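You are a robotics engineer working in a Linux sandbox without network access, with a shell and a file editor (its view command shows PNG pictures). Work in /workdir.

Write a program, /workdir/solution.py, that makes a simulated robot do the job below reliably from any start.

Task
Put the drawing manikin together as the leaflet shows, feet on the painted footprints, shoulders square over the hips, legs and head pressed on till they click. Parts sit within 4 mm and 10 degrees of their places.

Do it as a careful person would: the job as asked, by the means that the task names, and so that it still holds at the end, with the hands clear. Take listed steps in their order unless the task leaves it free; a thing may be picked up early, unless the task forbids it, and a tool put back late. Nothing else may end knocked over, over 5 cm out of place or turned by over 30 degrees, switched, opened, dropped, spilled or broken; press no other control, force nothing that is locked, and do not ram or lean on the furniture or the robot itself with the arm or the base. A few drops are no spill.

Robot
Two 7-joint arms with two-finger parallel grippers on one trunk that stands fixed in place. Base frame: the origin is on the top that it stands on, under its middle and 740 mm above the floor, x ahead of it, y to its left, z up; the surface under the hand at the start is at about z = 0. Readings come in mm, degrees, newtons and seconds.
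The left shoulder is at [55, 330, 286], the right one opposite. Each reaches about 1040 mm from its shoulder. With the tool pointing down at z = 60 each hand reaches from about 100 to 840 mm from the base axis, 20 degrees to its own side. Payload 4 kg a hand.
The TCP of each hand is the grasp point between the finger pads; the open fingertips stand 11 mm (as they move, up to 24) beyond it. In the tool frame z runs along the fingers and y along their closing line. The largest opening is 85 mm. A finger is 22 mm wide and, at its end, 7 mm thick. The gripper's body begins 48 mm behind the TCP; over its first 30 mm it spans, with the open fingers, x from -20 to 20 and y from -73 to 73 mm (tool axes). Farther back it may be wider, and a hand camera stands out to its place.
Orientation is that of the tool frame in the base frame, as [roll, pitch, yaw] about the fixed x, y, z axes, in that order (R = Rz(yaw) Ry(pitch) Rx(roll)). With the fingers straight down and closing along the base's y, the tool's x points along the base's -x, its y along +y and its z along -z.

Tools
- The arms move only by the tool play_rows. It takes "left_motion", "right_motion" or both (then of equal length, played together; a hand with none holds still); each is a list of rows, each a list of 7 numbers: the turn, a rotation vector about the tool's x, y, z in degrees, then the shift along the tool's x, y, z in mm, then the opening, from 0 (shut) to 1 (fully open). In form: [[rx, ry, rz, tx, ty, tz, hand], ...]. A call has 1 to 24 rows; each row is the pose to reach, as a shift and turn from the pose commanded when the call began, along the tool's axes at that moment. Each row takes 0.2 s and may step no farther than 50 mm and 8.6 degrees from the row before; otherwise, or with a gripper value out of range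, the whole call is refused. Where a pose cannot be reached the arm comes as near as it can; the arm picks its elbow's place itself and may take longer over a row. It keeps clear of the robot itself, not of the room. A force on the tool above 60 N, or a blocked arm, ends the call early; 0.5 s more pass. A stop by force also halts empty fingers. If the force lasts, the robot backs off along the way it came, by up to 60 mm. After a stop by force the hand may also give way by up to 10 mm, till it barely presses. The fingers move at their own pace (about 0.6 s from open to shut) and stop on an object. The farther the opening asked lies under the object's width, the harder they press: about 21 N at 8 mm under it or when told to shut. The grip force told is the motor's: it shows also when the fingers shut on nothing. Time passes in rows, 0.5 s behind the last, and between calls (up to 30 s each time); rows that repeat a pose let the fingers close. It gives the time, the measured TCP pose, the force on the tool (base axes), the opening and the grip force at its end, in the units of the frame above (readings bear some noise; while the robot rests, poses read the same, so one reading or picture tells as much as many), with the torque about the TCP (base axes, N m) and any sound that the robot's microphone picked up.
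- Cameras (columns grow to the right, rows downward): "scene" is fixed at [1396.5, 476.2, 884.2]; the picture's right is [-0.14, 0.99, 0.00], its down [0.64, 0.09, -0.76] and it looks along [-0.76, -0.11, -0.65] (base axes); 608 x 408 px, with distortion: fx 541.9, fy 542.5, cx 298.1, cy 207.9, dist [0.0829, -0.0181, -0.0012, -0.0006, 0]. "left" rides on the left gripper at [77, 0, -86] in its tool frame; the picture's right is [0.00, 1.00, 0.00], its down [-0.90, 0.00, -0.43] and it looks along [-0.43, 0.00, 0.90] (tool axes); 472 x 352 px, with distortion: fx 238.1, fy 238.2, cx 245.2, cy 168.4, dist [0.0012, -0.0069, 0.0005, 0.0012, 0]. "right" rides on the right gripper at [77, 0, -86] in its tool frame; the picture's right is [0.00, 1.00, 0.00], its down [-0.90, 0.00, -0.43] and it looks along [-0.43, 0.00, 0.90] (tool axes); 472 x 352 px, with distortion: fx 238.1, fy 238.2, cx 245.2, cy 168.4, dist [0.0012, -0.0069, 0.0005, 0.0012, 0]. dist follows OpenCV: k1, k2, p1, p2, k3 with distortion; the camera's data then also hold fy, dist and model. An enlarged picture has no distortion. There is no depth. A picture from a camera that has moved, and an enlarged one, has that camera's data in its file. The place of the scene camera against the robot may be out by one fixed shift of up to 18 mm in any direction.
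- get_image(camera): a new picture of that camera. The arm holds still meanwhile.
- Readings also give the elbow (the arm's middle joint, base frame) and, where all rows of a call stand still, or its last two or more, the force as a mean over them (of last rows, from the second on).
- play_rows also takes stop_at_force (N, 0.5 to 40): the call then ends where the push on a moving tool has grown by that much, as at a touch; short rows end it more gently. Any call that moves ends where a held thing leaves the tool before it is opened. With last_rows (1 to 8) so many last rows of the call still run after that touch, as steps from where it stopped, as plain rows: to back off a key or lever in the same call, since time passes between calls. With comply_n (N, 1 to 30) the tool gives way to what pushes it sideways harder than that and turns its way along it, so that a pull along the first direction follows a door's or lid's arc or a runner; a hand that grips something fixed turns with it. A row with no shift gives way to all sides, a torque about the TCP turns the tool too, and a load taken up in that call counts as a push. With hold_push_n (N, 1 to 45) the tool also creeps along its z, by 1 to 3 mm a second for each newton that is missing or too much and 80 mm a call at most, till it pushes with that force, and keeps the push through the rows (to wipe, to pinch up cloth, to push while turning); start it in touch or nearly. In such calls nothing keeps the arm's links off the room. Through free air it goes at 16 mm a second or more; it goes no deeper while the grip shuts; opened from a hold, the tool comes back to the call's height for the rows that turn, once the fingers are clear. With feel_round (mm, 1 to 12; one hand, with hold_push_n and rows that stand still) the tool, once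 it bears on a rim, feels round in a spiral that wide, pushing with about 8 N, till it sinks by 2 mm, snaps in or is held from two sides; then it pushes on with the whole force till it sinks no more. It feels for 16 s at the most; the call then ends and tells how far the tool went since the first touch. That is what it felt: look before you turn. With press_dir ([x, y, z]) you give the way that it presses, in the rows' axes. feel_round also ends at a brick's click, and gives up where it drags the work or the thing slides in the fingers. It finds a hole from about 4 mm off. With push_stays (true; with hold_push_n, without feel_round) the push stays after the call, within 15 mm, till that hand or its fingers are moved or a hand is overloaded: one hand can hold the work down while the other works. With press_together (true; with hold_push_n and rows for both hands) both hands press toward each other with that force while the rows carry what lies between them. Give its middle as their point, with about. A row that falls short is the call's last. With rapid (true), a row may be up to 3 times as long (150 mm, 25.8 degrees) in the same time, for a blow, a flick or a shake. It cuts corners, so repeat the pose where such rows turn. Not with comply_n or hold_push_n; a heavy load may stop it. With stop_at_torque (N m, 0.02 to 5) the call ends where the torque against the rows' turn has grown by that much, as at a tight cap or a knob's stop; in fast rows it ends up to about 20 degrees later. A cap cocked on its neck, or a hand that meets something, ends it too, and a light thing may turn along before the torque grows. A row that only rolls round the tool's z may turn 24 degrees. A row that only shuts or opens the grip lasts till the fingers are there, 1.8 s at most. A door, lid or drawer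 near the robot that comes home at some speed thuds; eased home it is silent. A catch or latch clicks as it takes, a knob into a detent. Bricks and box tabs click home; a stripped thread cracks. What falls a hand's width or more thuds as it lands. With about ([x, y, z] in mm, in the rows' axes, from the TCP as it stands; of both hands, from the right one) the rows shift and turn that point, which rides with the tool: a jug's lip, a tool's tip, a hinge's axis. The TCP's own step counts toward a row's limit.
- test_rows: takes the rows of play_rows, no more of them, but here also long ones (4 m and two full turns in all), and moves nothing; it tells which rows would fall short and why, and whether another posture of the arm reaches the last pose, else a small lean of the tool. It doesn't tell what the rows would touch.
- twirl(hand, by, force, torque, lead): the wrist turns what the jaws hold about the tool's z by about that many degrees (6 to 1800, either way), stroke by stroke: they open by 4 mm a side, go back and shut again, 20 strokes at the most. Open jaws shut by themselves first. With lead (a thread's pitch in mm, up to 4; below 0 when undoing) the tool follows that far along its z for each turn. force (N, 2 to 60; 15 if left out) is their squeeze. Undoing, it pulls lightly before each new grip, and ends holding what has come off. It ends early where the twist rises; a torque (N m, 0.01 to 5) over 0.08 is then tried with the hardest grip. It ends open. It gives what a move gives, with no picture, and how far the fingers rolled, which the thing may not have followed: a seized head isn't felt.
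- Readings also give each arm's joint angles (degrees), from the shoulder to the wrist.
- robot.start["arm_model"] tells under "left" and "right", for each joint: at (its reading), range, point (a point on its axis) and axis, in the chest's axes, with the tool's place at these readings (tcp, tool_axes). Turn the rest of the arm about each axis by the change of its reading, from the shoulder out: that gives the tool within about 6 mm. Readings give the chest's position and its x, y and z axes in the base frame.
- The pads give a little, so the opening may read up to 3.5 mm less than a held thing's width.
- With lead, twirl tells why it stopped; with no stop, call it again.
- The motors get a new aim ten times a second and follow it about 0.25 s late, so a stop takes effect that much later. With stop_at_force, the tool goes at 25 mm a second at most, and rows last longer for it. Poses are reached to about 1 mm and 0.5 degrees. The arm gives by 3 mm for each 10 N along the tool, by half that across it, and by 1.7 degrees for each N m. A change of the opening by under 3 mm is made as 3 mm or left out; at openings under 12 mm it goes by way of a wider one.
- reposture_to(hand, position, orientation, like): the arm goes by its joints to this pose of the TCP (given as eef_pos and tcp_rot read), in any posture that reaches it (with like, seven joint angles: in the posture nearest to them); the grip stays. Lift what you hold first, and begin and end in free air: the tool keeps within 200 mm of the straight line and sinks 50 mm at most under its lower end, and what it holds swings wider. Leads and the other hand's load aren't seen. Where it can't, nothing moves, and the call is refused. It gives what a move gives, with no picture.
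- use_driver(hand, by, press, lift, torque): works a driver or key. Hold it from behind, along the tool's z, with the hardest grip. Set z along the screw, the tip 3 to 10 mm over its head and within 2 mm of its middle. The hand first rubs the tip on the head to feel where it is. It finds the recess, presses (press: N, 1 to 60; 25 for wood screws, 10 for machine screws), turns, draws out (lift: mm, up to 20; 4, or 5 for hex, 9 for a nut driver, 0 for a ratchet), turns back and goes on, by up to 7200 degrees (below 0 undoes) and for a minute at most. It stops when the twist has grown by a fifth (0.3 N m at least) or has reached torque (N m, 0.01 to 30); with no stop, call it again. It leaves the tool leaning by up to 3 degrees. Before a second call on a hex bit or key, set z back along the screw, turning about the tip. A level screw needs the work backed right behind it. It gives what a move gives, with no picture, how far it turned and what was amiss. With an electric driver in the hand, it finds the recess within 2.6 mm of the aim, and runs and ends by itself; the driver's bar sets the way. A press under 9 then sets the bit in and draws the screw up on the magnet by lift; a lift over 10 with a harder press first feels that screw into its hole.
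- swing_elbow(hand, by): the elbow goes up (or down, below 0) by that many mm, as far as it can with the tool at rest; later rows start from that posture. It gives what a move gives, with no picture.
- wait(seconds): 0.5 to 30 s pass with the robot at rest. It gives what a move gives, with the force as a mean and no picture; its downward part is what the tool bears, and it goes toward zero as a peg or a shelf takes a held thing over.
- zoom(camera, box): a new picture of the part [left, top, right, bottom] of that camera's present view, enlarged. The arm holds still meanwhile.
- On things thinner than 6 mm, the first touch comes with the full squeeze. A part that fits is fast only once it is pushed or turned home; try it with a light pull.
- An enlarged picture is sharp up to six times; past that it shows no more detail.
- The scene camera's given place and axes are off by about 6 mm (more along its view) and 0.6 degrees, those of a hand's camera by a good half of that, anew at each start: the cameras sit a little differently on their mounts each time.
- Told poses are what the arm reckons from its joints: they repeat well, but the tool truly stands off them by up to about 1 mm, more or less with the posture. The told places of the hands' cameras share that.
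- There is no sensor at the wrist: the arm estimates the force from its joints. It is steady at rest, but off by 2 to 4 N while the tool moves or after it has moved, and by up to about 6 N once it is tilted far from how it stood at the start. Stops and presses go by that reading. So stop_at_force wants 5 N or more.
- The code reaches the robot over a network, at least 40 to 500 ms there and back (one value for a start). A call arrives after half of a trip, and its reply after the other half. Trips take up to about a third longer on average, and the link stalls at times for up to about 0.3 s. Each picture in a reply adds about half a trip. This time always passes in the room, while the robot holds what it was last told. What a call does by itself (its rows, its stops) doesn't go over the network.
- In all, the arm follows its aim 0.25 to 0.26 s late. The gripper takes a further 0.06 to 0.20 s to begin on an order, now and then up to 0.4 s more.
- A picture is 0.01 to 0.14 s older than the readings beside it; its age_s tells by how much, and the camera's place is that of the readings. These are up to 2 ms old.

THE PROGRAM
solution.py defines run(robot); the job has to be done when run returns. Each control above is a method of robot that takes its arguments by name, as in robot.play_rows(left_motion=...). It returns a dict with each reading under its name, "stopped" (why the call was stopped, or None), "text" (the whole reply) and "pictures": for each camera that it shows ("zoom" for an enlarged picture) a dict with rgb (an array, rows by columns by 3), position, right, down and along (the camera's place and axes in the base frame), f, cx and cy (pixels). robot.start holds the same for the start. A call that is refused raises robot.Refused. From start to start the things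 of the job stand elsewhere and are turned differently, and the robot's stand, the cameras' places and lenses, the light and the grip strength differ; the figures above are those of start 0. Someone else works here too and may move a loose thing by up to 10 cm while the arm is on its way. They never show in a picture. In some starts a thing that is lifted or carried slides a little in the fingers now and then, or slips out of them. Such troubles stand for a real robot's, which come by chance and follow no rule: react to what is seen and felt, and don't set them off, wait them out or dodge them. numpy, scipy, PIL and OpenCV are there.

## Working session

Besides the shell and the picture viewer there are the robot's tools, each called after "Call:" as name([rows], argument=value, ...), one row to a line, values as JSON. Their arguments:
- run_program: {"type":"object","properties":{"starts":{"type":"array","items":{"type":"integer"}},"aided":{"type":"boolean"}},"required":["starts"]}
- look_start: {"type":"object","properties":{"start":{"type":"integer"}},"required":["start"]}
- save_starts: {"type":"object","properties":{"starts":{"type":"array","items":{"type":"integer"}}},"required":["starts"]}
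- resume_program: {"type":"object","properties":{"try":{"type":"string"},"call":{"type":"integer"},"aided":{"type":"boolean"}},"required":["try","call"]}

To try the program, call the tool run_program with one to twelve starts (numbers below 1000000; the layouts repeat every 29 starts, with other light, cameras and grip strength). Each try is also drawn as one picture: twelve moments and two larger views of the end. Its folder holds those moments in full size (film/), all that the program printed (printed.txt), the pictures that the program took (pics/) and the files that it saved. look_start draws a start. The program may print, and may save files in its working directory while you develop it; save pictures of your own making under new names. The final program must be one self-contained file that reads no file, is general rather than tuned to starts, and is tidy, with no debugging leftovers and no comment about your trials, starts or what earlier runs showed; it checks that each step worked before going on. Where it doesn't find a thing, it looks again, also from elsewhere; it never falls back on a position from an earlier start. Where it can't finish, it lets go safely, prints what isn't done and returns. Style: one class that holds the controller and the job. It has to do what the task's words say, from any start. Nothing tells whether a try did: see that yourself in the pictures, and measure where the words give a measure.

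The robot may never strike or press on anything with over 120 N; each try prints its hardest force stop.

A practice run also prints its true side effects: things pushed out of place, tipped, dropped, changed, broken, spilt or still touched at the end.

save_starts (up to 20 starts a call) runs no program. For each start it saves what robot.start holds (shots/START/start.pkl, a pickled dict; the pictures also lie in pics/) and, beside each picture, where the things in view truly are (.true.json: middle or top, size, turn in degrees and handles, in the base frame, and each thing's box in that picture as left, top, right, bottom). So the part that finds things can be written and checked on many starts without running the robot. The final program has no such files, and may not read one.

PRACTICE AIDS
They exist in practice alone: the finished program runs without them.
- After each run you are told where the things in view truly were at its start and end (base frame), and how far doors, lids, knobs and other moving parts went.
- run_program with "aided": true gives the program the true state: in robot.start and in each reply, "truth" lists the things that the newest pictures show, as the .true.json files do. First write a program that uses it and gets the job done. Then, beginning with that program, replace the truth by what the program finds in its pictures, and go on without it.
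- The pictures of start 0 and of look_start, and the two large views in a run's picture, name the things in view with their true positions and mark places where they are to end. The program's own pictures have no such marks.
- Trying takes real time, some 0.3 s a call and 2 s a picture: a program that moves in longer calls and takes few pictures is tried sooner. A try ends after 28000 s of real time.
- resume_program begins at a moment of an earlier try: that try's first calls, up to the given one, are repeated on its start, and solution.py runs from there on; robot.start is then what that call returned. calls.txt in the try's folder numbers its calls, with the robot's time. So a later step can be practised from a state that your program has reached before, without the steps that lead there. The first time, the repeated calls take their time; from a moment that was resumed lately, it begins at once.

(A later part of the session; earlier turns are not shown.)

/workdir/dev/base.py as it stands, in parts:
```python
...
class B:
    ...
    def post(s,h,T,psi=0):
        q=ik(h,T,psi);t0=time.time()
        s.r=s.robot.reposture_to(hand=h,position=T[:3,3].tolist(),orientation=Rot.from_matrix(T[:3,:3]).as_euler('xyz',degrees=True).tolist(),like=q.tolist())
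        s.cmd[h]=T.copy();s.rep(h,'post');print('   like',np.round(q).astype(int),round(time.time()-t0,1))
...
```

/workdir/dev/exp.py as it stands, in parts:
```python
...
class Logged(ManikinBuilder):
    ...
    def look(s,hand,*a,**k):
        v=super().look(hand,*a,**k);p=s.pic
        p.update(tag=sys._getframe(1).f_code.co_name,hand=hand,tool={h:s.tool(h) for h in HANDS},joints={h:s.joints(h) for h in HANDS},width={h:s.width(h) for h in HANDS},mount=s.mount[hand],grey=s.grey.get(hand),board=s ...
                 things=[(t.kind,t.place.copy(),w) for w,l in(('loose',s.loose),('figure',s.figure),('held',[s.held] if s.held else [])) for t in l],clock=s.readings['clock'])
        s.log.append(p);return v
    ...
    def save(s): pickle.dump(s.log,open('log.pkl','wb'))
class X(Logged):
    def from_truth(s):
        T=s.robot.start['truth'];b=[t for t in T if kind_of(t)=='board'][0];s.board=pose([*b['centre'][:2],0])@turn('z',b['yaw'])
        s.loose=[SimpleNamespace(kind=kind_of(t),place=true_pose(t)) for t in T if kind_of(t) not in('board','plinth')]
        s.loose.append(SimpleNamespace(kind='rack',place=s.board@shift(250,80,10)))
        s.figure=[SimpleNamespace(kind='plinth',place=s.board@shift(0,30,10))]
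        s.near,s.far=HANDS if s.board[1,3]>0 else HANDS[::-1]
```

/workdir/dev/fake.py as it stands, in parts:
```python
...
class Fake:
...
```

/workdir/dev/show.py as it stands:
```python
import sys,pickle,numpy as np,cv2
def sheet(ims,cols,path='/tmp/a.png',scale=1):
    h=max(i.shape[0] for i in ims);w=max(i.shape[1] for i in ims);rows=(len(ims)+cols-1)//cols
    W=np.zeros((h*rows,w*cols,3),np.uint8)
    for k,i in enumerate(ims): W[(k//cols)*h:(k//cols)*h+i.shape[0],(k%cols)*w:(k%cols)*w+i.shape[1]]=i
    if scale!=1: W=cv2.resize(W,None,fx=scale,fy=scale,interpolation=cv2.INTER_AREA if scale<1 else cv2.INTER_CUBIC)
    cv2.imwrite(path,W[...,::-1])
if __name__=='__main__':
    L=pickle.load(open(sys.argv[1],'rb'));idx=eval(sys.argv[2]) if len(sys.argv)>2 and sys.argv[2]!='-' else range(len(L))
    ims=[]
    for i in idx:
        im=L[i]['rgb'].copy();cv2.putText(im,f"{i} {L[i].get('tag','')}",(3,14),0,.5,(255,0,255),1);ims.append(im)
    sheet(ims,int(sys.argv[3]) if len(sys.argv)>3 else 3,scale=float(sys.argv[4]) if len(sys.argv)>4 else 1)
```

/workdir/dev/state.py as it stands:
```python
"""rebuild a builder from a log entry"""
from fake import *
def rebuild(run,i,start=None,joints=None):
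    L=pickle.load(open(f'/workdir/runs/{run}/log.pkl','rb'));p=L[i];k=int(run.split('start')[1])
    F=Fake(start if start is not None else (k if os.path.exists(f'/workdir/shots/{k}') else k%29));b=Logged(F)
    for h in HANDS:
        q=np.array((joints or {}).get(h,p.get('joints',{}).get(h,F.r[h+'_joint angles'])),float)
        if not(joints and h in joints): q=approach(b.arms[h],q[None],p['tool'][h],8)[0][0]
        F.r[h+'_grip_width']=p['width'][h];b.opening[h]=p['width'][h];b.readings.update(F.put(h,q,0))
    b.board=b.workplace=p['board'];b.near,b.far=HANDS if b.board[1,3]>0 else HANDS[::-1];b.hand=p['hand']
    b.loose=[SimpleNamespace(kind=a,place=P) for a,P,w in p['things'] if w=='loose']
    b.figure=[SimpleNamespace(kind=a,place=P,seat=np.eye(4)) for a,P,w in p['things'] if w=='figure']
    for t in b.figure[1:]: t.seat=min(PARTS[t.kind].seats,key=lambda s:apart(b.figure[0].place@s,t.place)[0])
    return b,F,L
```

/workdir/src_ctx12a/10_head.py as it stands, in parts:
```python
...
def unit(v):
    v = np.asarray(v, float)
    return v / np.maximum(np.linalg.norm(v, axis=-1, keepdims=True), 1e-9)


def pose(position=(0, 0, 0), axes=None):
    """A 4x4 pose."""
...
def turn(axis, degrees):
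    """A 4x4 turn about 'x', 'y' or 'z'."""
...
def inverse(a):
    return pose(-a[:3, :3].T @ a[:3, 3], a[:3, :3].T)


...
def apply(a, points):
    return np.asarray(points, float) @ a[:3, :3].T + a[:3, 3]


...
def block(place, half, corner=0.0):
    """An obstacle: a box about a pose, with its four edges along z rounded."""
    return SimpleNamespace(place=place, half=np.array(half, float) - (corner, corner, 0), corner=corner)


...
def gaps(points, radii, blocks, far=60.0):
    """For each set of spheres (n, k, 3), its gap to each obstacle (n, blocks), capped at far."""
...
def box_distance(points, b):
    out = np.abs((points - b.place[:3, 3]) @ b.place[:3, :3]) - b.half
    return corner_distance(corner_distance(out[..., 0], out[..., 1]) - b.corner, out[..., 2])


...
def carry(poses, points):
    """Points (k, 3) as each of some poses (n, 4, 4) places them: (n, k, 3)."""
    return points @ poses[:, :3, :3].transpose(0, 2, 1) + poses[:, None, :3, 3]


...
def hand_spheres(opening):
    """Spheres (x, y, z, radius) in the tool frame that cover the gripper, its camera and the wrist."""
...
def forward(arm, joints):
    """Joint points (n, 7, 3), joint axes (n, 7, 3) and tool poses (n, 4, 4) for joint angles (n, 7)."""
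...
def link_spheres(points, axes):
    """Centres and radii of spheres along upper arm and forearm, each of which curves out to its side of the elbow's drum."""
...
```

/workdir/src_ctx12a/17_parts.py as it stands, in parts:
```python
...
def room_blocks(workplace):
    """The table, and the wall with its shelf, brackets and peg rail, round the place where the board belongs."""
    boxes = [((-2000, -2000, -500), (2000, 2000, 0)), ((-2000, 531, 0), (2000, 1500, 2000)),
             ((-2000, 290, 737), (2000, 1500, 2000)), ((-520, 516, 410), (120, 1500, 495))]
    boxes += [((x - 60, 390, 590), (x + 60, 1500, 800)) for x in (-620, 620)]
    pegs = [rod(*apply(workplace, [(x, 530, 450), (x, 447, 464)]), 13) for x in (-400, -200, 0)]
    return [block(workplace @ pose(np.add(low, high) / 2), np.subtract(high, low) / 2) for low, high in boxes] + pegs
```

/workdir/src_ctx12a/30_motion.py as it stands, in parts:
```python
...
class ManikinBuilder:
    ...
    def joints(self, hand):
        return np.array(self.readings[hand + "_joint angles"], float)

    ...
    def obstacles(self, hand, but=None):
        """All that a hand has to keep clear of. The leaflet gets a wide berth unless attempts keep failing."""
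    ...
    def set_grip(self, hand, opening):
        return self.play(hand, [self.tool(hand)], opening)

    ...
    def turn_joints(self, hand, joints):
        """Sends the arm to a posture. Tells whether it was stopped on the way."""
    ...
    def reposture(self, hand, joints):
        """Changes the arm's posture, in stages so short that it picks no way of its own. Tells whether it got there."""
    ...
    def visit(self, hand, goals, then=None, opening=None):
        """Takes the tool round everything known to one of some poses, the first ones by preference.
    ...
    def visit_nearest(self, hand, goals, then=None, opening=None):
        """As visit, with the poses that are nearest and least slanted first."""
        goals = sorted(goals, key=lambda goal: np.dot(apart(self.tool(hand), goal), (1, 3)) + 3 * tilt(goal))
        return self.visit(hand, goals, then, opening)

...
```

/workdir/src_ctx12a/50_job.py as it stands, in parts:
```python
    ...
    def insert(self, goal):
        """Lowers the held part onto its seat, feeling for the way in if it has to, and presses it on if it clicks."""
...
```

View /tmp/a.png

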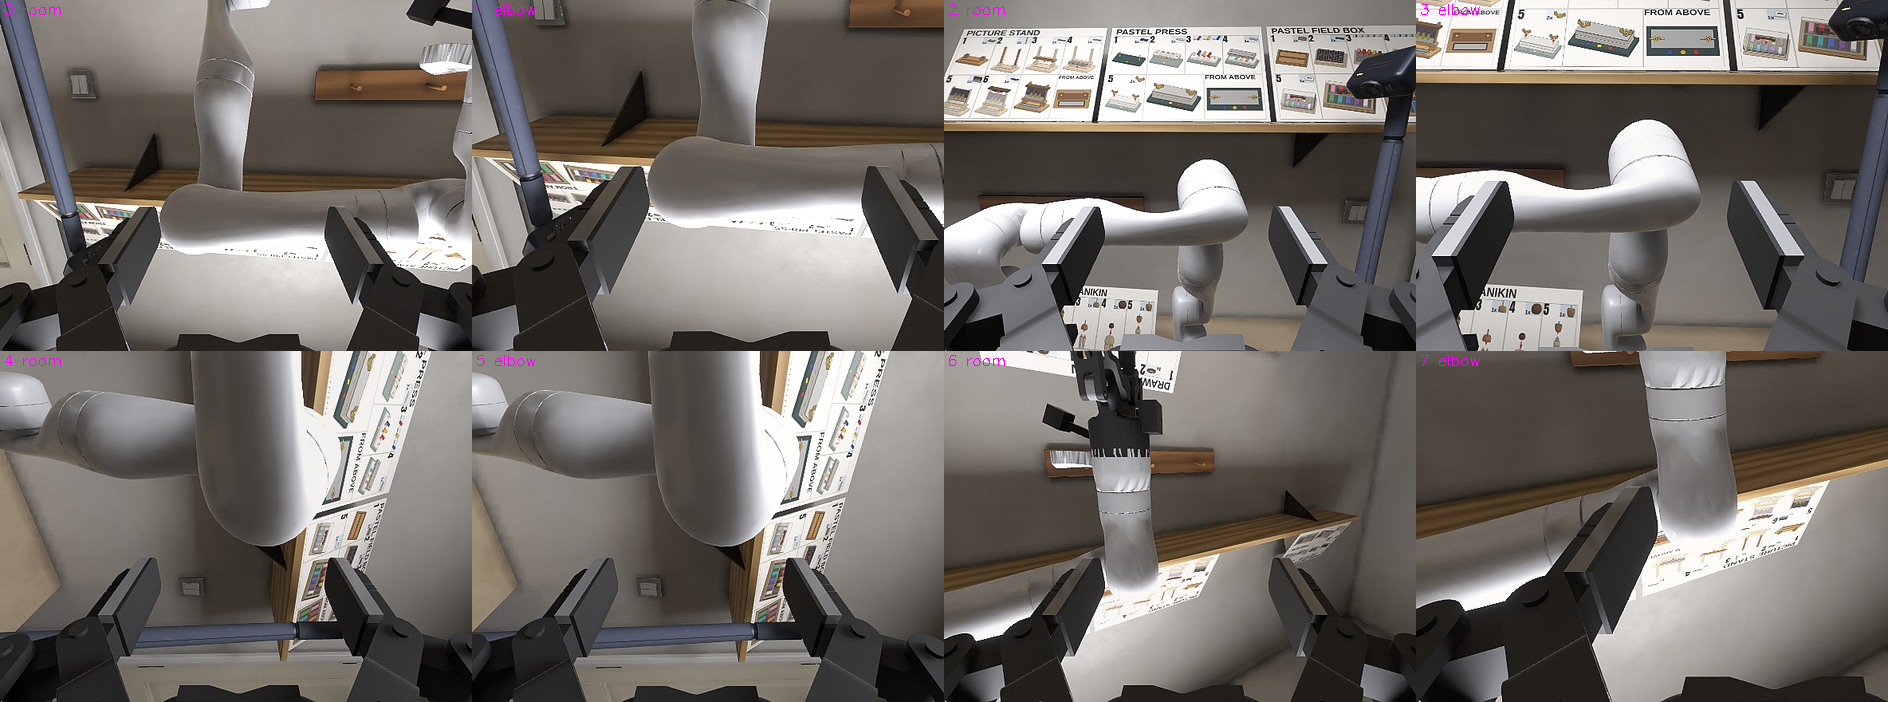

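```bash
cd /workdir/dev; sed -n 188,196p ../runs/025_start186/detail.txt | cut -c1-200; cat > t2.py <<'EOF'
from state import *
np.set_printoptions(precision=1,suppress=True)
cases=[('038_start1',143,[97,-38,131,122,-38,75,-45]),('038_start1',143,[96,-38,130,122,-37,75,-45]),('025_start186',60,[110,-53,107,102,55,70,123])]
for run,i,q in cases:
    b,F,L=rebuild(run,i);q=np.array(q,float);W=inverse(b.board)
    P,A,T=forward(b.arms['right'],q[None]);P=apply(W,P[0]);A=A[0]@W[:3,:3].T
    along=A[2]*np.sign(A[2]@(P[3]-P[1]));hinge=A[3]*np.sign((P[2]-P[3])@A[3]);across=np.cross(hinge,along)
    print(run,'joint points',P[1],P[2],P[3],P[5]);print('along',along.round(2).tolist(),'hinge(out)',hinge.round(2).tolist(),'fore dir',(unit(P[5]-P[3])@np.array([along,hinge,across]).T).round(2).tolist())
    for name,p in (('peg0 tip',(0,450,463)),('peg0 root',(0,516,452)),('rail end',(120,516,495)),('rail top',(0,516,495))):
        d=np.array(p)-P[2];print('   ',name,'along',round((np.array(p)-P[1])@along),'out',round(d@hinge),'across',round(d@across))
    lf=[t for t in b.loose if t.kind=='leaflet'][0]
    for x in (210,):
        p=apply(W@lf.place@LEAFLET_LEAN,(x,0,298));d=p-P[2];print('    leaflet corner',p,'along',round((p-P[1])@along),'out',round(d@hinge),'across',round(d@across))
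EOF
OMP_NUM_THREADS=1 python3 t2.py
```

```text
       identify 77 [-155.  141.   49.] ['chest'] -> ('chest', array([-154.6,  142. ,   36.7]), [-0.0, 0.0, 1.0], 1.85) 0.3
       identify 78 [-216.   82.   20.] [] -> None 0.4
       fit confirm 79 ['chest'] [ 0.  -0.  -0.1] [-0.  0.  0.] 0.83
===== grip chest 2 ('cost', 19, 'width', 33.8, 'at', array([ 0. ,  0. , 48.3]), 'z', array([ 0., -0., -1.]), 'y', array([ 0., -1.,  0.]), 'tilt', 0) 0.2
 373.1 play r 3  [ 464.8 -532.   128.4] q [110 -53 107 102  55  70 123] F [-1.2  1.4  2.5] w 48.4 0.0 ['the right upper arm leant on something, up to 42 N', 'hardest press of base, trunk or arm so far
 374.3 play r 2  [ 464.8 -531.1  128.7] q [110 -53 107 102  55  69 122] F [-2.3  1.   1.8] w 48.4 0.1 ['the right upper arm leant on something, up to 65 N', 'hardest press of base, trunk or arm so far
 375.2 play r 1  [ 465.1 -531.   128.7] q [110 -53 107 102  55  69 123] F [-2.3  1.1  2. ] w 48.4 0.0 ['the right upper arm leant on something, up to 13 N', 'hardest press of base, trunk or arm so far
 377.9 repo r 0  [ 461.8 -537.5  127.9] q [120 -39 133 102  35  55 141] F [-0.2  2.1  0.3] w 48.4 0.1 ['the right upper arm leant on something, up to 15 N', 'hardest press of base, trunk or arm so far
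       fit confirm 80 ['chest'] [-0.1  0.3  0.5] [-0.   0.1 -0.3] 0.83
038_start1 joint points [173.9 272.2 285.7] [ 68.1 347.2 451.5] [-33.4 421.6 620.3] [-185.1  279.4  384.4]
along [-0.48, 0.38, 0.79] hinge(out) [-0.06, 0.88, -0.46] fore dir [-0.53, -0.02, -0.85]
    peg0 tip along 292 out 90 across -27
    peg0 root along 308 out 153 across -13
    rail end along 284 out 126 across 109
    rail top along 342 out 133 across 4
    leaflet corner [108.3 340.9 267.8] along 44 out 77 across -41
038_start1 joint points [173.8 272.2 285.7] [ 69.3 349.1 451.5] [-30.7 425.3 620.3] [-184.5  281.7  386.7]
along [-0.48, 0.39, 0.79] hinge(out) [-0.06, 0.88, -0.47] fore dir [-0.53, -0.02, -0.85]
    peg0 tip along 292 out 88 across -29
    peg0 root along 309 out 151 across -15
    rail end along 285 out 123 across 107
    rail top along 343 out 131 across 2
    leaflet corner [108.3 340.9 267.8] along 44 out 77 across -41
025_start186 joint points [274.3 272.9 286. ] [119.5 338.6 412.6] [-30.1 406.8 544.1] [-154.1  138.2  437.8]
along [-0.72, 0.34, 0.6] hinge(out) [-0.4, 0.51, -0.76] fore dir [-0.21, -0.02, -0.98]
    peg0 tip along 365 out 66 across 32
    peg0 root along 381 out 108 across 82
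    rail end along 320 out 27 across 160
    rail top along 407 out 75 across 92
    leaflet corner [ 95.2 313.9 267.8] along 132 out 108 across -67
```

```bash
cd /workdir/dev; cat > t4.py <<'EOF'
from state import *
import re,glob
rows=[]
for d in sorted(glob.glob('/workdir/runs/0[123]*')):
    if not os.path.exists(d+'/detail.txt') or not os.path.exists(d+'/log.pkl'): continue
    k=int(d.split('start')[1])%29
    try: L=pickle.load(open(d+'/log.pkl','rb'))
    except Exception: continue
    if not L or 'board' not in L[-1]: continue
    board=L[-1]['board'];b=Logged(Fake(k));hand='left' if board[1,3]>0 else 'right'
    Q=[];lean=[]
    for l in open(d+'/detail.txt'):
        m=re.match(r'\s*([\d.]+) (play|repo) ([lr]) .*? q \[([^\]]*)\]',l)
        if m and m[3]==hand[0]: Q.append(np.array(m[4].split(),float));lean.append('leant' in l)
    if not Q: continue
    P,A,T=forward(b.arms[hand],np.array(Q));c,r=link_spheres(P,A);B=room_blocks(board)
    up=np.r_[0:12,18:37]
    G=gaps(c[:,up],r[up],B,200.)
    for q,g,l in zip(Q,G,lean): rows.append((os.path.basename(d),q,g[1],g[-1],g[2],l))
for name,i in (('wall',2),('peg0',3)):
    print(name)
    seen=set()
    for r in sorted(rows,key=lambda r:r[i]):
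        key=(r[0],tuple(r[1][:3]//4))
        if key in seen: continue
        seen.add(key);print('  ',r[0],r[1].astype(int),'wall %.0f peg %.0f shelf %.0f'%r[2:5],r[5])
        if len(seen)>16: break
EOF
OMP_NUM_THREADS=1 python3 t4.py
```

```text
ADDED neck
ADDED neck
wall
   038_start1 [  38  -26   79   91 -154  -93   42] wall 0 peg 133 shelf 4 False
   037_start231 [ 91 -40 102 123  16  38  62] wall 4 peg 65 shelf 52 False
   025_start186 [   6  -28 -134  133  -31   36  -83] wall 12 peg 200 shelf 20 False
   025_start176 [ 92 -38 131 109 -42  80 129] wall 12 peg 82 shelf 50 False
   025_start176 [ 92 -38 132 109 -42  80 128] wall 12 peg 82 shelf 50 False
   025_start186 [  12  -30  -50  131  -25   68 -115] wall 13 peg 200 shelf 26 False
   035_start2 [ 57 -26  -2 123  -1  82 -33] wall 13 peg 190 shelf 24 False
   025_start186 [  2 -30 -94 134 -28  53 -66] wall 14 peg 200 shelf 21 False
   025_start185 [ 53 -27   1 129  -1  48 -96] wall 14 peg 199 shelf 27 False
   025_start184 [ 21 -27 -13 124  -2  46 158] wall 14 peg 200 shelf 25 False
   033_start200 [ 28 -26  -1 123   0  82 -62] wall 14 peg 200 shelf 24 False
   025_start184 [ 43 -26  -1 123   0  83  12] wall 15 peg 200 shelf 24 False
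   016_start155 [ 67 -29  19 126   0  80  44] wall 15 peg 160 shelf 28 False
   037_start224 [ 46 -26   9 121   4  85 -28] wall 15 peg 200 shelf 23 False
   025_start184 [ 45 -26   0 123   0  82  44] wall 15 peg 200 shelf 24 False
   025_start176 [ 45 -26   0 123   0  62  18] wall 16 peg 200 shelf 24 False
   037_start216 [ 68 -29  39 111  15  94   3] wall 16 peg 162 shelf 21 False
peg0
   025_start176 [113 -59 130  76 -20 103 122] wall 57 peg -3 shelf 157 False
   025_start186 [110 -53 107 102  55  70 123] wall 57 peg 1 shelf 119 True
   025_start176 [113 -56 130  86 -23  95 124] wall 61 peg 2 shelf 139 False
   037_start203 [110 -51 107 109  55  66 -91] wall 60 peg 9 shelf 108 False
   035_start5 [114 -58 114 100  59  65 119] wall 70 peg 10 shelf 148 False
   025_start184 [109 -51  72  97  48 100 114] wall 69 peg 12 shelf 108 False
   037_start210 [112 -52 113 102  53  64  94] wall 68 peg 13 shelf 114 False
   037_start210 [114 -55 116 103  56  61  92] wall 74 peg 14 shelf 131 False
   033_start199 [114 -58 110  83  54  78 -76] wall 75 peg 15 shelf 148 False
   037_start203 [111 -51  97  86  54  85 -59] wall 70 peg 15 shelf 106 False
   025_start186 [116 -61 130  66   1  88 134] wall 74 peg 15 shelf 169 False
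   035_start5 [114 -55 111  98  56  68 122] wall 75 peg 15 shelf 130 False
   037_start231 [111 -51  98  86  53  85 121] wall 70 peg 16 shelf 106 False
   025_start182 [108 -48 122  96  38  65 109] wall 52 peg 16 shelf 93 False
   025_start176 [113 -51 130  83 -27 101 119] wall 69 peg 16 shelf 111 False
   016_start158 [114 -54 111 102  56  66  25] wall 77 peg 18 shelf 124 False
   037_start210 [116 -58 120 104  61  57  89] wall 81 peg 20 shelf 149 False
```

```bash
cd /workdir; cat > solution.py <<'EOF'
import sys; sys.path.insert(0,'/workdir/dev')
from exp import *
def run(robot):
    b=X(robot);b.from_truth();b.workplace=b.board;b.hand='right';B=b.board
    try:
        def cam(at,to):
            z=unit(np.subtract(to,at));out=[]
            for a in range(0,360,45):
                x=unit(np.cross(z,UP));R=np.column_stack([x,np.cross(z,x),z])
                out.append(B@pose(at,R)@turn('z',a)@inverse(CAMERA_MOUNT))
            return out
        q=np.array([100.7,-38,129.8,115,-35.5,82.7,-48.8]);T=forward(b.arms['right'],q[None])[2][0]
        ok=lambda goal:(lambda j,slack=0:np.abs(j-q).max(1)<22)
        b.set_grip('right',26)
        print('R',b.visit('right',[T],ok));b.reposture('right',q)
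        b.hand='left'
        print('L',b.visit_nearest('left',cam((420,400,480),(30,420,470))))
        def see():
            b.look('left');b.look('left',apply(B,[(0,450,463)]),130)
        see()
        for qq in ([99,-38,130,118,-37,79,-47],[98,-38,131,120,-38,77,-46],[97,-38,131,122,-38,75,-45]):
            b.turn_joints('right',np.array(qq,float));print(b.joints('right'),b.readings['right_elbow'],forward(b.arms['right'],b.joints('right')[None])[0][0,3])
            if 'leant' in b.readings['text']: break
        see()
    finally: b.save()
EOF
```

```text
(no output)
```

Call:
run_program(starts=[1], aided=true)

```text
start 1: the program ran to its end; ended at 65 s after 29 calls; force stops 0; side effects: none; picture: runs/039_start1/film.png
truly, at the start (base frame, mm): manikin hips middle [694.0, -409.0, 41.0], turned -14.0 degrees; waist ball middle [630.0, -341.0, 20.0], turned -165.0 degrees; manikin chest middle [322.0, -31.0, 47.0], turned -68.0 degrees; manikin arm middle [168.0, -158.0, 81.0], turned -45.0 degrees; manikin arm middle [125.0, -115.0, 81.0], turned 135.0 degrees; manikin neck middle [462.0, -111.0, 7.0], turned -49.0 degrees; manikin leg middle [488.0, -256.0, 80.0], turned 56.0 degrees; manikin leg middle [569.0, -470.0, 80.0], turned 24.0 degrees; manikin head middle [282.0, -226.0, 28.0], turned 34.0 degrees; leaflet middle [241.0, -538.0, 133.0], turned 137.0 degrees; manikin work board middle [380.0, -257.0, 68.0], turned 135.0 degrees; weighted plinth middle [359.0, -278.0, 26.0], turned 135.0 degrees
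truly, at the end (base frame, mm): manikin hips middle [694.0, -409.0, 41.0], turned -14.0 degrees; waist ball middle [630.0, -341.0, 20.0], turned -165.0 degrees; manikin chest middle [322.0, -31.0, 47.0], turned -68.0 degrees; manikin arm middle [168.0, -158.0, 81.0], turned -45.0 degrees; manikin arm middle [125.0, -115.0, 81.0], turned 135.0 degrees; manikin neck middle [462.0, -111.0, 7.0], turned -49.0 degrees; manikin leg middle [488.0, -256.0, 80.0], turned 56.0 degrees; manikin leg middle [569.0, -470.0, 80.0], turned 24.0 degrees; manikin head middle [282.0, -226.0, 28.0], turned 34.0 degrees; weighted plinth middle [359.0, -278.0, 26.0], turned 135.0 degrees; manikin work board middle [380.0, -257.0, 68.0], turned 135.0 degrees; leaflet middle [241.0, -538.0, 133.0], turned 137.0 degrees
 24.1 repo r 0  [ 151.  -236.3  315. ] q [ 45 -26   0 123   0  82 -31] F [0.3 0.7 0.9] w 25.6 0.0 
  26.3 repo r 0  [ 238.8 -303.9  352.7] q [ 65 -26  32 113  13  89 -34] F [-0.6 -1.7  0.1] w 25.6 0.0 
  28.6 repo r 0  [ 319.3 -406.7  295.1] q [ 81 -31  65 114  28  81 -40] F [-0.6 -0.7  0.4] w 25.6 0.0 
  31.2 repo r 0  [ 265.5 -316.3  299.2] q [ 91 -31  98 113  -6  86 -46] F [ 0.3 -2.1 -0.5] w 25.6 0.1 
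  33.6 repo r 0  [ 358.3 -294.9  370.1] q [ 98 -33 127 112 -38  89 -53] F [0.5 1.1 0. ] w 25.6 0.1 
  34.9 play r 3  [ 357.7 -293.1  326.7] q [101 -38 129 115 -35  82 -49] F [ 0.7  1.1 -0.6] w 25.6 0.0 
R True
  35.8 repo r 0  [ 357.9 -294.2  327. ] q [100 -39 128 115 -35  82 -50] F [0.  0.9 0.1] w 25.6 0.0 ['the right upper arm leant on something, up to 21 N']
  43.1 repo l 0  [520.9  59.5 263.1] q [ 17  42 -34  59  22  92 113] F [-2.1  0.1  0.5] w 85.2 0.0 ['the right upper arm leant on something, up to 23 N']
  45.3 repo l 0  [566.1 154.6 231.8] q [-10  49 -65  72  43  84  90] F [-0.7 -0.9 -0.4] w 85.2 0.1 ['the right upper arm leant on something, up to 26 N']
  47.4 repo l 0  [394.2  94.8 336.1] q [-14  43 -92  82  37  95 113] F [ 0.1  0.3 -0.8] w 85.2 0.1 ['the right upper arm leant on something, up to 23 N']
  49.6 repo l 0  [244.8 133.2 406.5] q [ -18   39 -123   93   34  108  134] F [ 0.2 -1.   0.6] w 85.2 0.1 ['the right upper arm leant on something, up to 25 N']
  51.8 repo l 0  [-165.2  214.9  460.8] q [  13   28 -155  100   12   82  108] F [-0.4  0.9  1.5] w 85.2 0.1 ['the right upper arm leant on something, up to 23 N']
  54.8 repo l 0  [-219.1  149.1  410. ] q [  60   23 -105   90   14   86   82] F [-1.6  1.3  1.1] w 85.2 0.1 ['the right upper arm leant on something, up to 21 N']
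  57.8 repo l 0  [-274.9  111.7  373.2] q [108  19 -56  80  16  89  56] F [-1.2  0.3 -0.6] w 85.2 0.1 ['the right upper arm leant on something, up to 24 N']
  60.1 repo l 0  [-203.5 -146.4  381.9] q [118  21 -28  80  45  73  47] F [ 0.8  0.4 -0.9] w 85.2 0.1 ['the right upper arm leant on something, up to 23 N']
  63.3 play l 6  [-108.7 -308.9  501.4] q [139  23  17  81  69  53  40] F [ 0.1 -1.  -0.6] w 85.2 0.1 ['the right upper arm leant on something, up to 24 N']
L True
  64.8 repo r 0  [ 360.5 -288.4  318.2] q [ 99 -39 128 118 -36  78 -48] F [ 0.9  1.1 -0.4] w 25.6 0.1 ['the right upper arm leant on something, up to 50 N', 'hardest press of base, trunk or arm so far: 49 N']
[ 98.6 -38.6 127.9 118.1 -36.4  78.  -48.2] [114.0, -583.1, 617.9] [ 114.4 -583.6  617.7]
```

```bash
cd /workdir/dev; python3 show.py ../runs/039_start1/log.pkl 'range(4)' 2 1.7 2>&1 | tail -3
```

```text
(no output)
```

View /tmp/a.png

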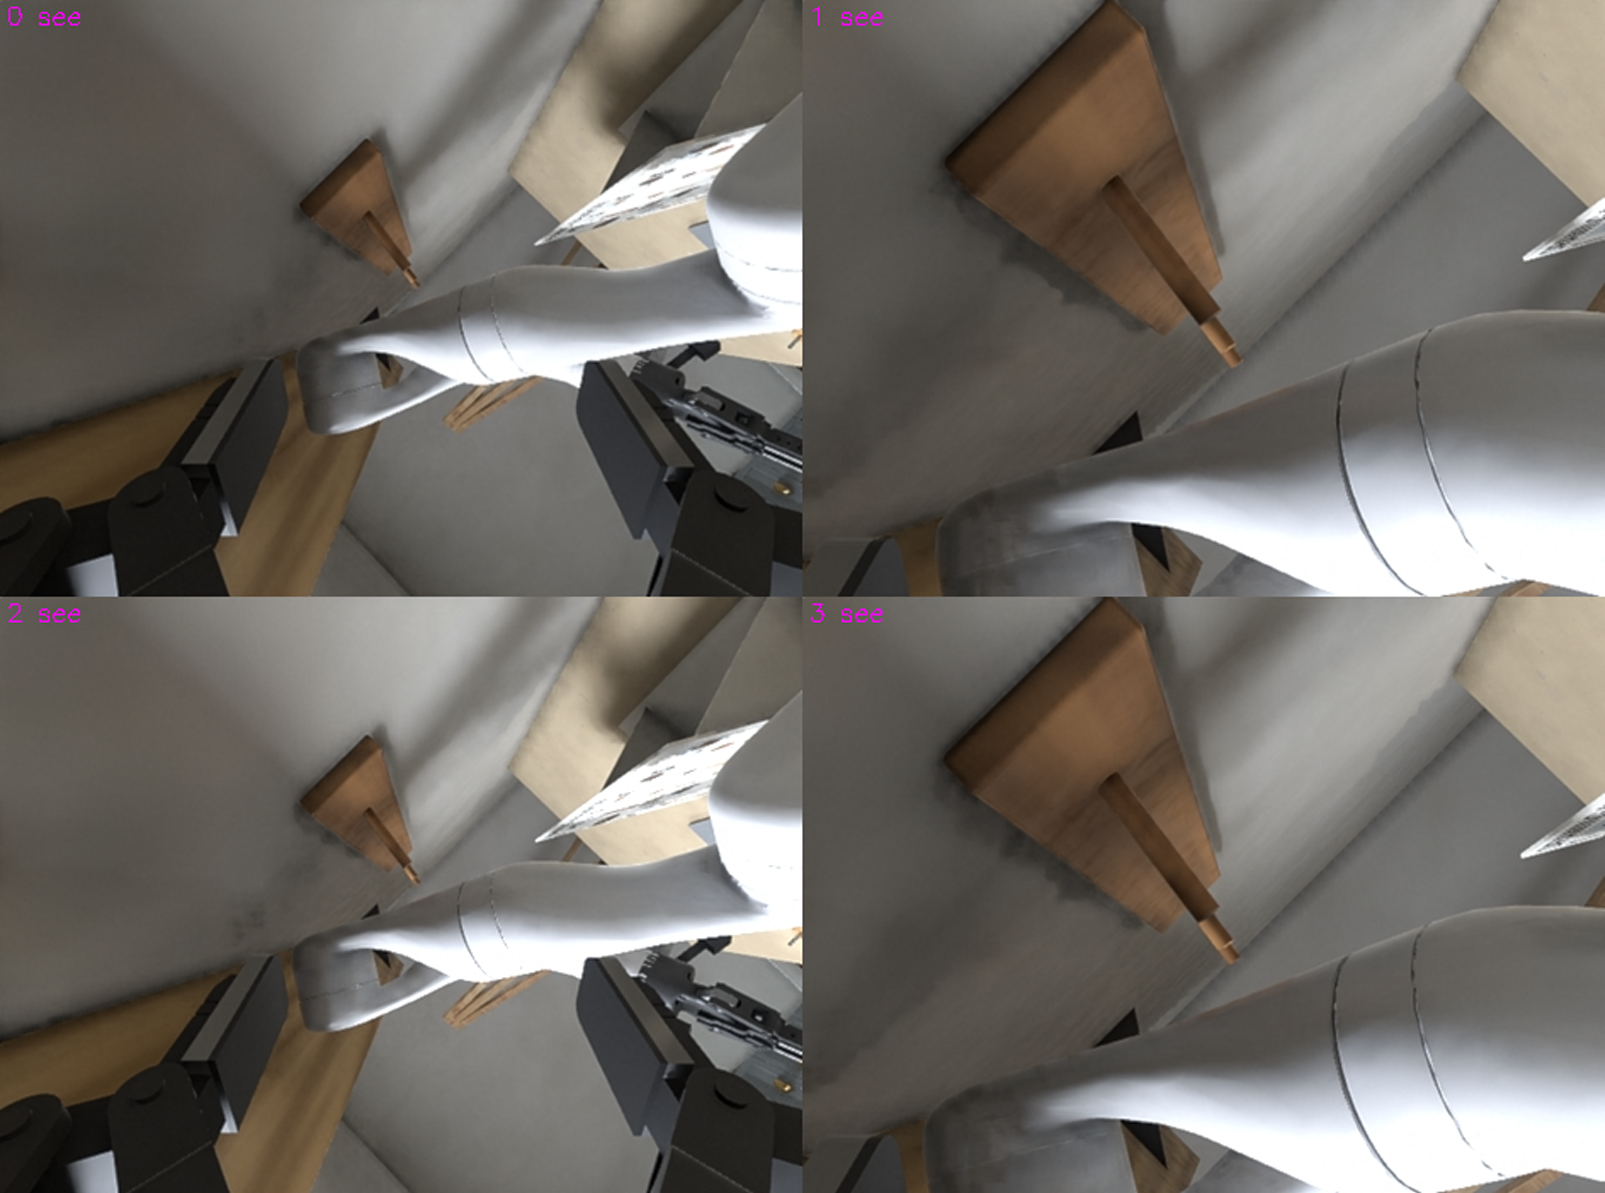

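```bash
cd /workdir/dev; cat > t4.py <<'EOF'
from state import *
import re,glob
rows=[]
def add(name,k,board,lines):
    b=Logged(Fake(k));hand='left' if board[1,3]>0 else 'right';Q=[];lean=[]
    for l in lines:
        m=re.match(r'\s*([\d.]+) (play|repo) ([lr]) .*? q \[([^\]]*)\]',l)
        if m and m[3]==hand[0]: Q.append(np.array(m[4].split(),float));lean.append(''.join(re.findall(r'the \w+ ([\w ]*) leant on something, up to (\d+)',l)[:1][0]) if 'leant' in l else '')
    if not Q: return
    P,A,T=forward(b.arms[hand],np.array(Q));c,r=link_spheres(P,A);W=inverse(board)
    hs=hand_spheres(85)
    for q,cc,l,p,t in zip(Q,c,lean,P,T): rows.append((name,q,apply(W,cc),l,apply(W,p),apply(W@t,hs[:,:3])))
    return r,hs[:,3]
for d in sorted(glob.glob('/workdir/runs/0[123]*')):
    if not os.path.exists(d+'/log.pkl'): continue
    f=d+'/detail.txt' if os.path.exists(d+'/detail.txt') else d+'/printed.txt'
    try: L=pickle.load(open(d+'/log.pkl','rb'))
    except Exception: continue
    if not L or 'board' not in L[-1]: continue
    x=add(os.path.basename(d),int(d.split('start')[1])%29,L[-1]['board'],open(f));R=x or R
pickle.dump((rows,R),open('/tmp/post.pkl','wb'));print(len(rows))
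EOF
OMP_NUM_THREADS=1 python3 t4.py; cat > t5.py <<'EOF'
from exp import *
rows,(r,rh)=pickle.load(open('/tmp/post.pkl','rb'))
C=np.array([x[2] for x in rows]);H=np.array([x[5] for x in rows])
def show(low,high,n=22):
    B=block(pose(np.add(low,high)/2),np.subtract(high,low)/2)
    D=np.hstack([box_distance(C,B)-r,box_distance(H,B)-rh]);g=D.min(1);seen=set()
    print(low,high)
    for i in g.argsort():
        key=(rows[i][0],tuple(rows[i][1][:3]//2))
        if key in seen: continue
        seen.add(key);k=D[i].argmin();print('  ',rows[i][0],rows[i][1].astype(int),'gap %.0f'%g[i],'sphere',k,np.vstack([C[i],H[i]])[k],rows[i][3])
        if len(seen)>n: break
show((-500,448,410),(100,600,495),40)
EOF
python3 t5.py
```

```text
ADDED neck
ADDED neck
ADDED neck
9402
(-500, 448, 410) (100, 600, 495)
   039_start1 [  38  -26   79   91 -154  -93   42] gap -46 sphere 69 [-169.1  472.6  452.1] 
   038_start1 [  38  -26   79   91 -154  -93   42] gap -45 sphere 69 [-165.7  472.1  452.1] 
   025_start176 [113 -59 130  76 -20 103 122] gap -20 sphere 32 [ 51.4 456.8 490.7] 
   038_start1 [  28  -22   65  101 -154  -85   34] gap -19 sphere 47 [-52.7 443.1 463.1] 
   025_start176 [-133  -61   14  123    9   67  -86] gap -19 sphere 82 [-361.   463.2  464. ] 
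   025_start186 [ 98 -46  42 114  30 103 122] gap -16 sphere 9 [ 88.6 411.9 513.4] 
   039_start1 [  30  -22   66  100 -155  -87   35] gap -15 sphere 47 [-56.5 439.3 466.6] 
   038_start1 [110 -54 123 106  11  48  96] gap -13 sphere 34 [-139.7  422.9  521.1] 
   035_start5 [114 -58 114 100  59  65 119] gap -13 sphere 20 [-61.8 444.8 485.1] 
   025_start176 [113 -56 130  86 -23  95 124] gap -12 sphere 34 [ 56.4 413.7 509.8] 
   025_start186 [110 -53 107 102  55  69 122] gap -11 sphere 19 [-21.2 443.  496.8] upper arm65
   025_start182 [116 -65 121  70  22  88 -62] gap -10 sphere 20 [-82.9 441.6 443.9] 
   032_start178 [-102  -23   -1  122    0   81  122] gap -9 sphere 49 [108.2 437.  424.7] 
   025_start182 [116 -64 121  70  22  88 -61] gap -9 sphere 20 [-80.2 440.7 450.7] 
   025_start186 [116 -61 130  66   1  88 134] gap -9 sphere 21 [-87.6 440.7 483.8] 
   033_start199 [114 -58 110  83  54  77 -76] gap -8 sphere 20 [-65.  440.1 482.6] 
   025_start182 [116 -62 120  69  21  90 -62] gap -7 sphere 20 [-75.1 438.5 463.4] 
   035_start5 [116 -62 117 101  63  62 117] gap -6 sphere 20 [-78.1 438.2 460.9] 
   037_start231 [ 91 -40 102 123  16  38  62] gap -6 sphere 36 [-108.3  422.8  529.8] 
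   038_start1 [114 -56 122  90 -15  98 119] gap -6 sphere 20 [-145.   443.   503.7] 
   025_start176 [-150  -31  -20  117  -10   92  114] gap -5 sphere 69 [-177.5  432.5  418.1] 
   035_start5 [114 -55 111  98  56  68 122] gap -5 sphere 20 [-53.4 440.  502.3] 
   033_start193 [-125  -25  -25  119   -8   82   19] gap -4 sphere 93 [114.  428.5 481.1] 
   025_start176 [ 89 -38  54 127  48  76  98] gap -3 sphere 8 [-152.2  397.6  506.6] 
   037_start210 [114 -55 116 103  56  61  92] gap -3 sphere 32 [ 47.8 441.1 505.7] 
   025_start176 [114 -55 130  86 -23  95 124] gap -2 sphere 34 [ 55.  406.5 516. ] 
   037_start210 [116 -58 120 104  61  57  89] gap -2 sphere 32 [ 61.4 434.4 489.5] 
   033_start197 [-137  -32    4  119    2   90  121] gap -1 sphere 69 [-273.5  428.3  422.6] 
   025_start176 [-149  -30    2  123    1   87  109] gap -1 sphere 69 [-303.5  435.   394.3] 
   037_start203 [110 -51 107 109  55  66 -91] gap -0 sphere 31 [ 18.3 439.9 508.4] 
   025_start184 [109 -51  72  97  48 100 114] gap 0 sphere 20 [-49.2 441.6 509.9] 
   025_start185 [ 161  -35 -121   89   37  -29   79] gap 0 sphere 66 [-438.2  435.5  487.5] 
   016_start158 [116 -57 114 103  59  63  22] gap 0 sphere 20 [-60.1 431.5 491.9] 
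   032_start178 [-87 -29   2 124   1  85  -2] gap 0 sphere 93 [ 73.3 419.5 473.1] 
   016_start158 [114 -54 111 102  56  66  25] gap 1 sphere 20 [-45.9 438.2 508.9] 
   016_start165 [101 -44  62 113  38  76  -2] gap 1 sphere 9 [ 85.8 396.3 522. ] 
   025_start182 [108 -48 122  96  38  65 109] gap 2 sphere 35 [ 18.7 405.9 523. ] 
   025_start176 [114 -54 131  86 -24  96 124] gap 2 sphere 34 [ 51.  405.2 522.2] 
   016_start158 [117 -60 118 105  63  59  20] gap 2 sphere 20 [-70.3 430.1 475.3] 
   025_start176 [113 -53 129  84 -25  98 123] gap 2 sphere 34 [ 45.3 409.  528. ] 
   038_start1 [115 -55 120 100 -17  89 120] gap 2 sphere 20 [-145.4  435.6  508.5] 
```

```bash
cd /workdir; cat > solution.py <<'EOF'
import sys; sys.path.insert(0,'/workdir/dev')
from exp import *
def run(robot):
    b=X(robot);b.from_truth();b.workplace=b.board;b.hand='right';B=b.board;b.quiet=True;arm=b.arms['right'];out=[]
    q=np.array([104,-33,127,100,-38,89,-53.]);T=forward(arm,q[None])[2][0]
    b.set_grip('right',26)
    print('R',b.visit('right',[T],lambda goal:(lambda j,slack=0:np.abs(j-q).max(1)<22)))
    blocks=b.obstacles('right')
    for q3 in (127,85):
      for q1 in (110,105,100,95,90,84,77):
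        q=np.array([q1,-31,q3,100,-38,89,-53.]);b.reposture('right',q);hit=False
        for q2 in np.arange(-32,-60,-1.0):
            q[1]=q2;P,A,T=forward(arm,q[None]);c,r=link_spheres(P,A);hs=hand_spheres(26)
            rest=min(gaps(c[:,12:18],r[12:18],blocks).min(),gaps(carry(T,hs[:,:3]),hs[:,3],blocks).min())
            if rest<12: break
            b.turn_joints('right',q)
            if 'leant' in b.readings['text']: hit=True;break
        j=b.joints('right');P,A,T=forward(arm,j[None]);c,r=link_spheres(P,A);G=gaps(c,r,room_blocks(B),200.)[0]
        print(j[:4],hit and [l for l in b.readings['text'].split('\n') if 'leant' in l][0][10:],'elbow',apply(inverse(B),P[0,3]),'wall %.0f peg %.0f rail %.0f'%(G[1],G[-1],G[3]));out.append((j,hit))
        q[1]=-31;b.reposture('right',q)
    pickle.dump((out,B),open('probe.pkl','wb'))
EOF
```

```text
(no output)
```

Call:
run_program(starts=[1], aided=true)

```text
start 1: the program ran to its end; ended at 183 s after 171 calls; force stops 0; side effects: none; picture: runs/040_start1/film.png
truly, at the start (base frame, mm): manikin hips middle [694.0, -409.0, 41.0], turned -14.0 degrees; waist ball middle [630.0, -341.0, 20.0], turned -165.0 degrees; manikin chest middle [322.0, -31.0, 47.0], turned -68.0 degrees; manikin arm middle [168.0, -158.0, 81.0], turned -45.0 degrees; manikin arm middle [125.0, -115.0, 81.0], turned 135.0 degrees; manikin neck middle [462.0, -111.0, 7.0], turned -49.0 degrees; manikin leg middle [488.0, -256.0, 80.0], turned 56.0 degrees; manikin leg middle [569.0, -470.0, 80.0], turned 24.0 degrees; manikin head middle [282.0, -226.0, 28.0], turned 34.0 degrees; leaflet middle [241.0, -538.0, 133.0], turned 137.0 degrees; manikin work board middle [380.0, -257.0, 68.0], turned 135.0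 degrees; weighted plinth middle [359.0, -278.0, 26.0], turned 135.0 degrees
truly, at the end (base frame, mm): manikin hips middle [694.0, -409.0, 41.0], turned -14.0 degrees; waist ball middle [630.0, -341.0, 20.0], turned -165.0 degrees; manikin chest middle [322.0, -31.0, 47.0], turned -68.0 degrees; manikin arm middle [168.0, -158.0, 81.0], turned -45.0 degrees; manikin arm middle [125.0, -115.0, 81.0], turned 135.0 degrees; manikin neck middle [462.0, -111.0, 7.0], turned -49.0 degrees; manikin leg middle [488.0, -256.0, 80.0], turned 56.0 degrees; manikin leg middle [569.0, -470.0, 80.0], turned 24.0 degrees; manikin head middle [282.0, -226.0, 28.0], turned 34.0 degrees; manikin work board middle [380.0, -257.0, 68.0], turned 135.0 degrees; weighted plinth middle [359.0, -278.0, 26.0], turned 135.0 degrees
R True
[110.2 -58.3 127.5 100. ] upper arm leant on something, up to 21 N elbow [-154.8  412.7  511.1] wall 44 peg 35 rail 29
[103.7 -41.9 124.  100.2] upper arm leant on something, up to 22 N elbow [-70.4 408.7 602.4] wall 47 peg 28 rail 70
[ 98.9 -38.6 124.3 100. ] upper arm leant on something, up to 41 N elbow [-43.5 417.7 617.8] wall 37 peg 30 rail 71
[ 95.6 -38.  128.2 100.1] upper arm leant on something, up to 32 N elbow [-32.8 427.7 620.4] wall 27 peg 27 rail 65
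[ 88.3 -38.1 123.5 100. ] upper arm leant on something, up to 19 N elbow [-12.  453.3 620.1] wall 2 peg 21 rail 49
[ 82.1 -36.5 123.1 100.1] False elbow [ 13.8 464.9 627.1] wall -9 peg 29 rail 46
[ 75.2 -32.7 122.6 100. ] False elbow [ 49.1 462.9 642.7] wall -8 peg 51 rail 46
[110.  -31.   84.9 100. ] False elbow [-21.9 357.  649.7] wall 114 peg 81 rail 135
[105.1 -58.6  85.8 100. ] False elbow [-139.8  445.4  510.3] wall 30 peg 12 rail 15
[100.1 -45.7  85.5  99.9] upper arm leant on something, up to 8 N elbow [-75.5 438.4 584.1] wall 31 peg 7 rail 45
[ 95.1 -38.3  85.2  99.9] upper arm leant on something, up to 29 N elbow [-29.1 433.4 619.9] wall 32 peg 26 rail 67
[ 90.1 -36.5  85.3  99.8] upper arm leant on something, up to 15 N elbow [ -7.3 443.  627.7] wall 20 peg 29 rail 64
[ 84.2 -36.4  85.5 100. ] upper arm leant on something, up to 18 N elbow [ 11.  460.3 628.2] wall -0 peg 29 rail 52
[ 77.2 -35.3  85.7  99.9] upper arm leant on something, up to 13 N elbow [ 38.  473.3 632.8] wall -16 peg 39 rail 45
```

```bash
cd /workdir/dev; cat > t5.py <<'EOF'
from fake import *
from scipy.optimize import least_squares
rows,(r,rh)=pickle.load(open('/tmp/post.pkl','rb'))
C=np.array([x[2] for x in rows]);H=np.array([x[5] for x in rows]);ALL=np.hstack([C,H]);RR=np.r_[r,rh]
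out,B=pickle.load(open('../runs/040_start1/probe.pkl','rb'));b=Logged(Fake(1))
Q=np.array([j for j,h in out]);hit=np.array([h for j,h in out]);P,A,T=forward(b.arms['right'],Q);c,_=link_spheres(P,A);c=apply(inverse(B),c)
use=hit.copy();use[[0,-1]]=False
f=lambda p,c=c:(np.linalg.norm(c-p,axis=2)-r).min(1)
s=least_squares(lambda p:f(np.r_[0,p[:2]])[use]-p[2],[446,515,0]);print(s.x,s.fun)
p=np.r_[0,s.x[:2]];print(f(p),hit);print('x=-200',f(p-(200,0,0)))
def show(blocks,n=14):
    D=np.min([box_distance(ALL,B)-RR for B in blocks],0);g=D.min(1);seen=set()
    print('probe',np.min([box_distance(c,B)-r for B in blocks],0).min(1))
    for i in g.argsort():
        key=(rows[i][0],tuple(rows[i][1][:3]//2))
        if key in seen: continue
        seen.add(key);k=D[i].argmin();print('  ',rows[i][0],rows[i][1].astype(int),'gap %.0f'%g[i],'sphere',k,ALL[i,k],rows[i][3])
        if len(seen)>n: break
for root in ((520,p[2]),(520,452)):
    print('root',root);show([rod((x,*root),(x,*p[1:]),1) for x in (-400,-200,0)])
EOF
python3 t5.py
```

```text
[437.1 520.1  -8.1] [10.6  2.2 -2.4 -5.4 -7.5 -3.2  0.3  5.3]
[ 58.    2.5  -5.8 -10.4 -13.5   2.5  31.6  54.8  39.9 -15.6 -11.3  -7.8  -2.7  17.2] [ True  True  True  True  True False False False False  True  True  True  True  True]
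x=-200 [  0.7  57.2  58.3  37.3  13.4  -5.1 -29.3 161.5   5.4  65.7 121.9 132.  126.4 118.3]
root (520, np.float64(520.1134977000215))
probe [ -0.3   2.1  -6.2 -11.  -14.4  -5.5 -30.1  54.3   4.6 -16.1 -11.7  -8.5  -3.7  16.2]
   025_start184 [109 -51  72  97  48 100 114] gap -15 sphere 10 [ 12.8 396.3 523. ] 
   035_start2 [ 76 -31  42 117  18  79 -60] gap -15 sphere 8 [-195.5  397.1  525.2] 
   025_start182 [108 -48 122  96  38  65 109] gap -13 sphere 35 [ 18.7 405.9 523. ] 
   032_start189 [ 67 -29  34 125  28  67 137] gap -13 sphere 8 [-216.8  398.8  529.8] 
   025_start186 [110 -53 107 102  55  70 123] gap -11 sphere 10 [  6.4 390.8 513.1] upper arm42
   025_start176 [ 92 -38 132 109 -42  80 128] gap -10 sphere 13 [ -2.  408.1 552.2] 
   037_start203 [110 -51 107 109  55  66 -91] gap -9 sphere 35 [ -0.1 399.7 506.3] 
   035_start0 [ 69 -28  34 118  15  86 128] gap -9 sphere 8 [-214.2  394.6  532.2] 
   025_start176 [ 92 -38 131 109 -42  80 129] gap -9 sphere 13 [ -2.1 406.5 553. ] 
   038_start1 [ 96 -38 129 122 -36  74 -45] gap -8 sphere 36 [ 14.4 403.  538.1] upper arm63
   038_start1 [ 96 -38 130 122 -37  75 -45] gap -8 sphere 36 [ 14.6 403.1 538.2] upper arm71
   013_start89 [106 -46  76  98  44  94 118] gap -8 sphere 35 [-13.8 399.5 531.1] 
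   039_start1 [ 99 -39 128 118 -36  78 -48] gap -8 sphere 36 [  1.2 397.9 534.4] upper arm50
   025_start186 [ 98 -46  42 114  30 103 122] gap -7 sphere 19 [  4.4 446.7 529. ] 
   033_start191 [ 77 -30  37 123  18  82 137] gap -7 sphere 8 [-195.1  389.7  527.6] 
root (520, 452)
probe [ -1.9   1.8  -6.2 -10.8 -14.3  -6.  -29.9  54.5  -2.9 -16.4 -11.6  -8.3  -3.6  16.3]
   025_start184 [109 -51  72  97  48 100 114] gap -16 sphere 10 [ 12.8 396.3 523. ] 
   035_start2 [ 76 -31  42 117  18  79 -60] gap -15 sphere 8 [-195.5  397.1  525.2] 
   025_start182 [108 -48 122  96  38  65 109] gap -13 sphere 35 [ 18.7 405.9 523. ] 
   032_start189 [ 67 -29  34 125  28  67 137] gap -13 sphere 8 [-216.8  398.8  529.8] 
   025_start186 [110 -53 107 102  55  69 123] gap -11 sphere 10 [  6.4 390.8 513.1] upper arm13
   037_start203 [110 -51 107 109  55  66 -91] gap -10 sphere 35 [ -0.1 399.7 506.3] 
   025_start176 [ 92 -38 132 109 -42  80 128] gap -10 sphere 13 [ -2.  408.1 552.2] 
   035_start0 [ 69 -28  34 118  15  86 128] gap -9 sphere 8 [-214.2  394.6  532.2] 
   038_start1 [ 96 -38 129 122 -36  74 -45] gap -8 sphere 36 [ 14.4 403.  538.1] upper arm63
   038_start1 [ 96 -38 130 122 -37  75 -45] gap -8 sphere 36 [ 14.6 403.1 538.2] upper arm71
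   025_start176 [ 92 -38 131 109 -42  80 129] gap -8 sphere 13 [ -2.1 406.5 553. ] 
   013_start89 [106 -46  76  98  44  94 118] gap -8 sphere 35 [-13.8 399.5 531.1] 
   039_start1 [ 99 -39 128 118 -36  78 -48] gap -8 sphere 36 [  1.2 397.9 534.4] upper arm50
   033_start191 [ 77 -30  37 123  18  82 137] gap -7 sphere 8 [-195.1  389.7  527.6] 
   037_start231 [110 -50  79 130  22  80 108] gap -7 sphere 10 [-11.9 387.4 528.1] 
```

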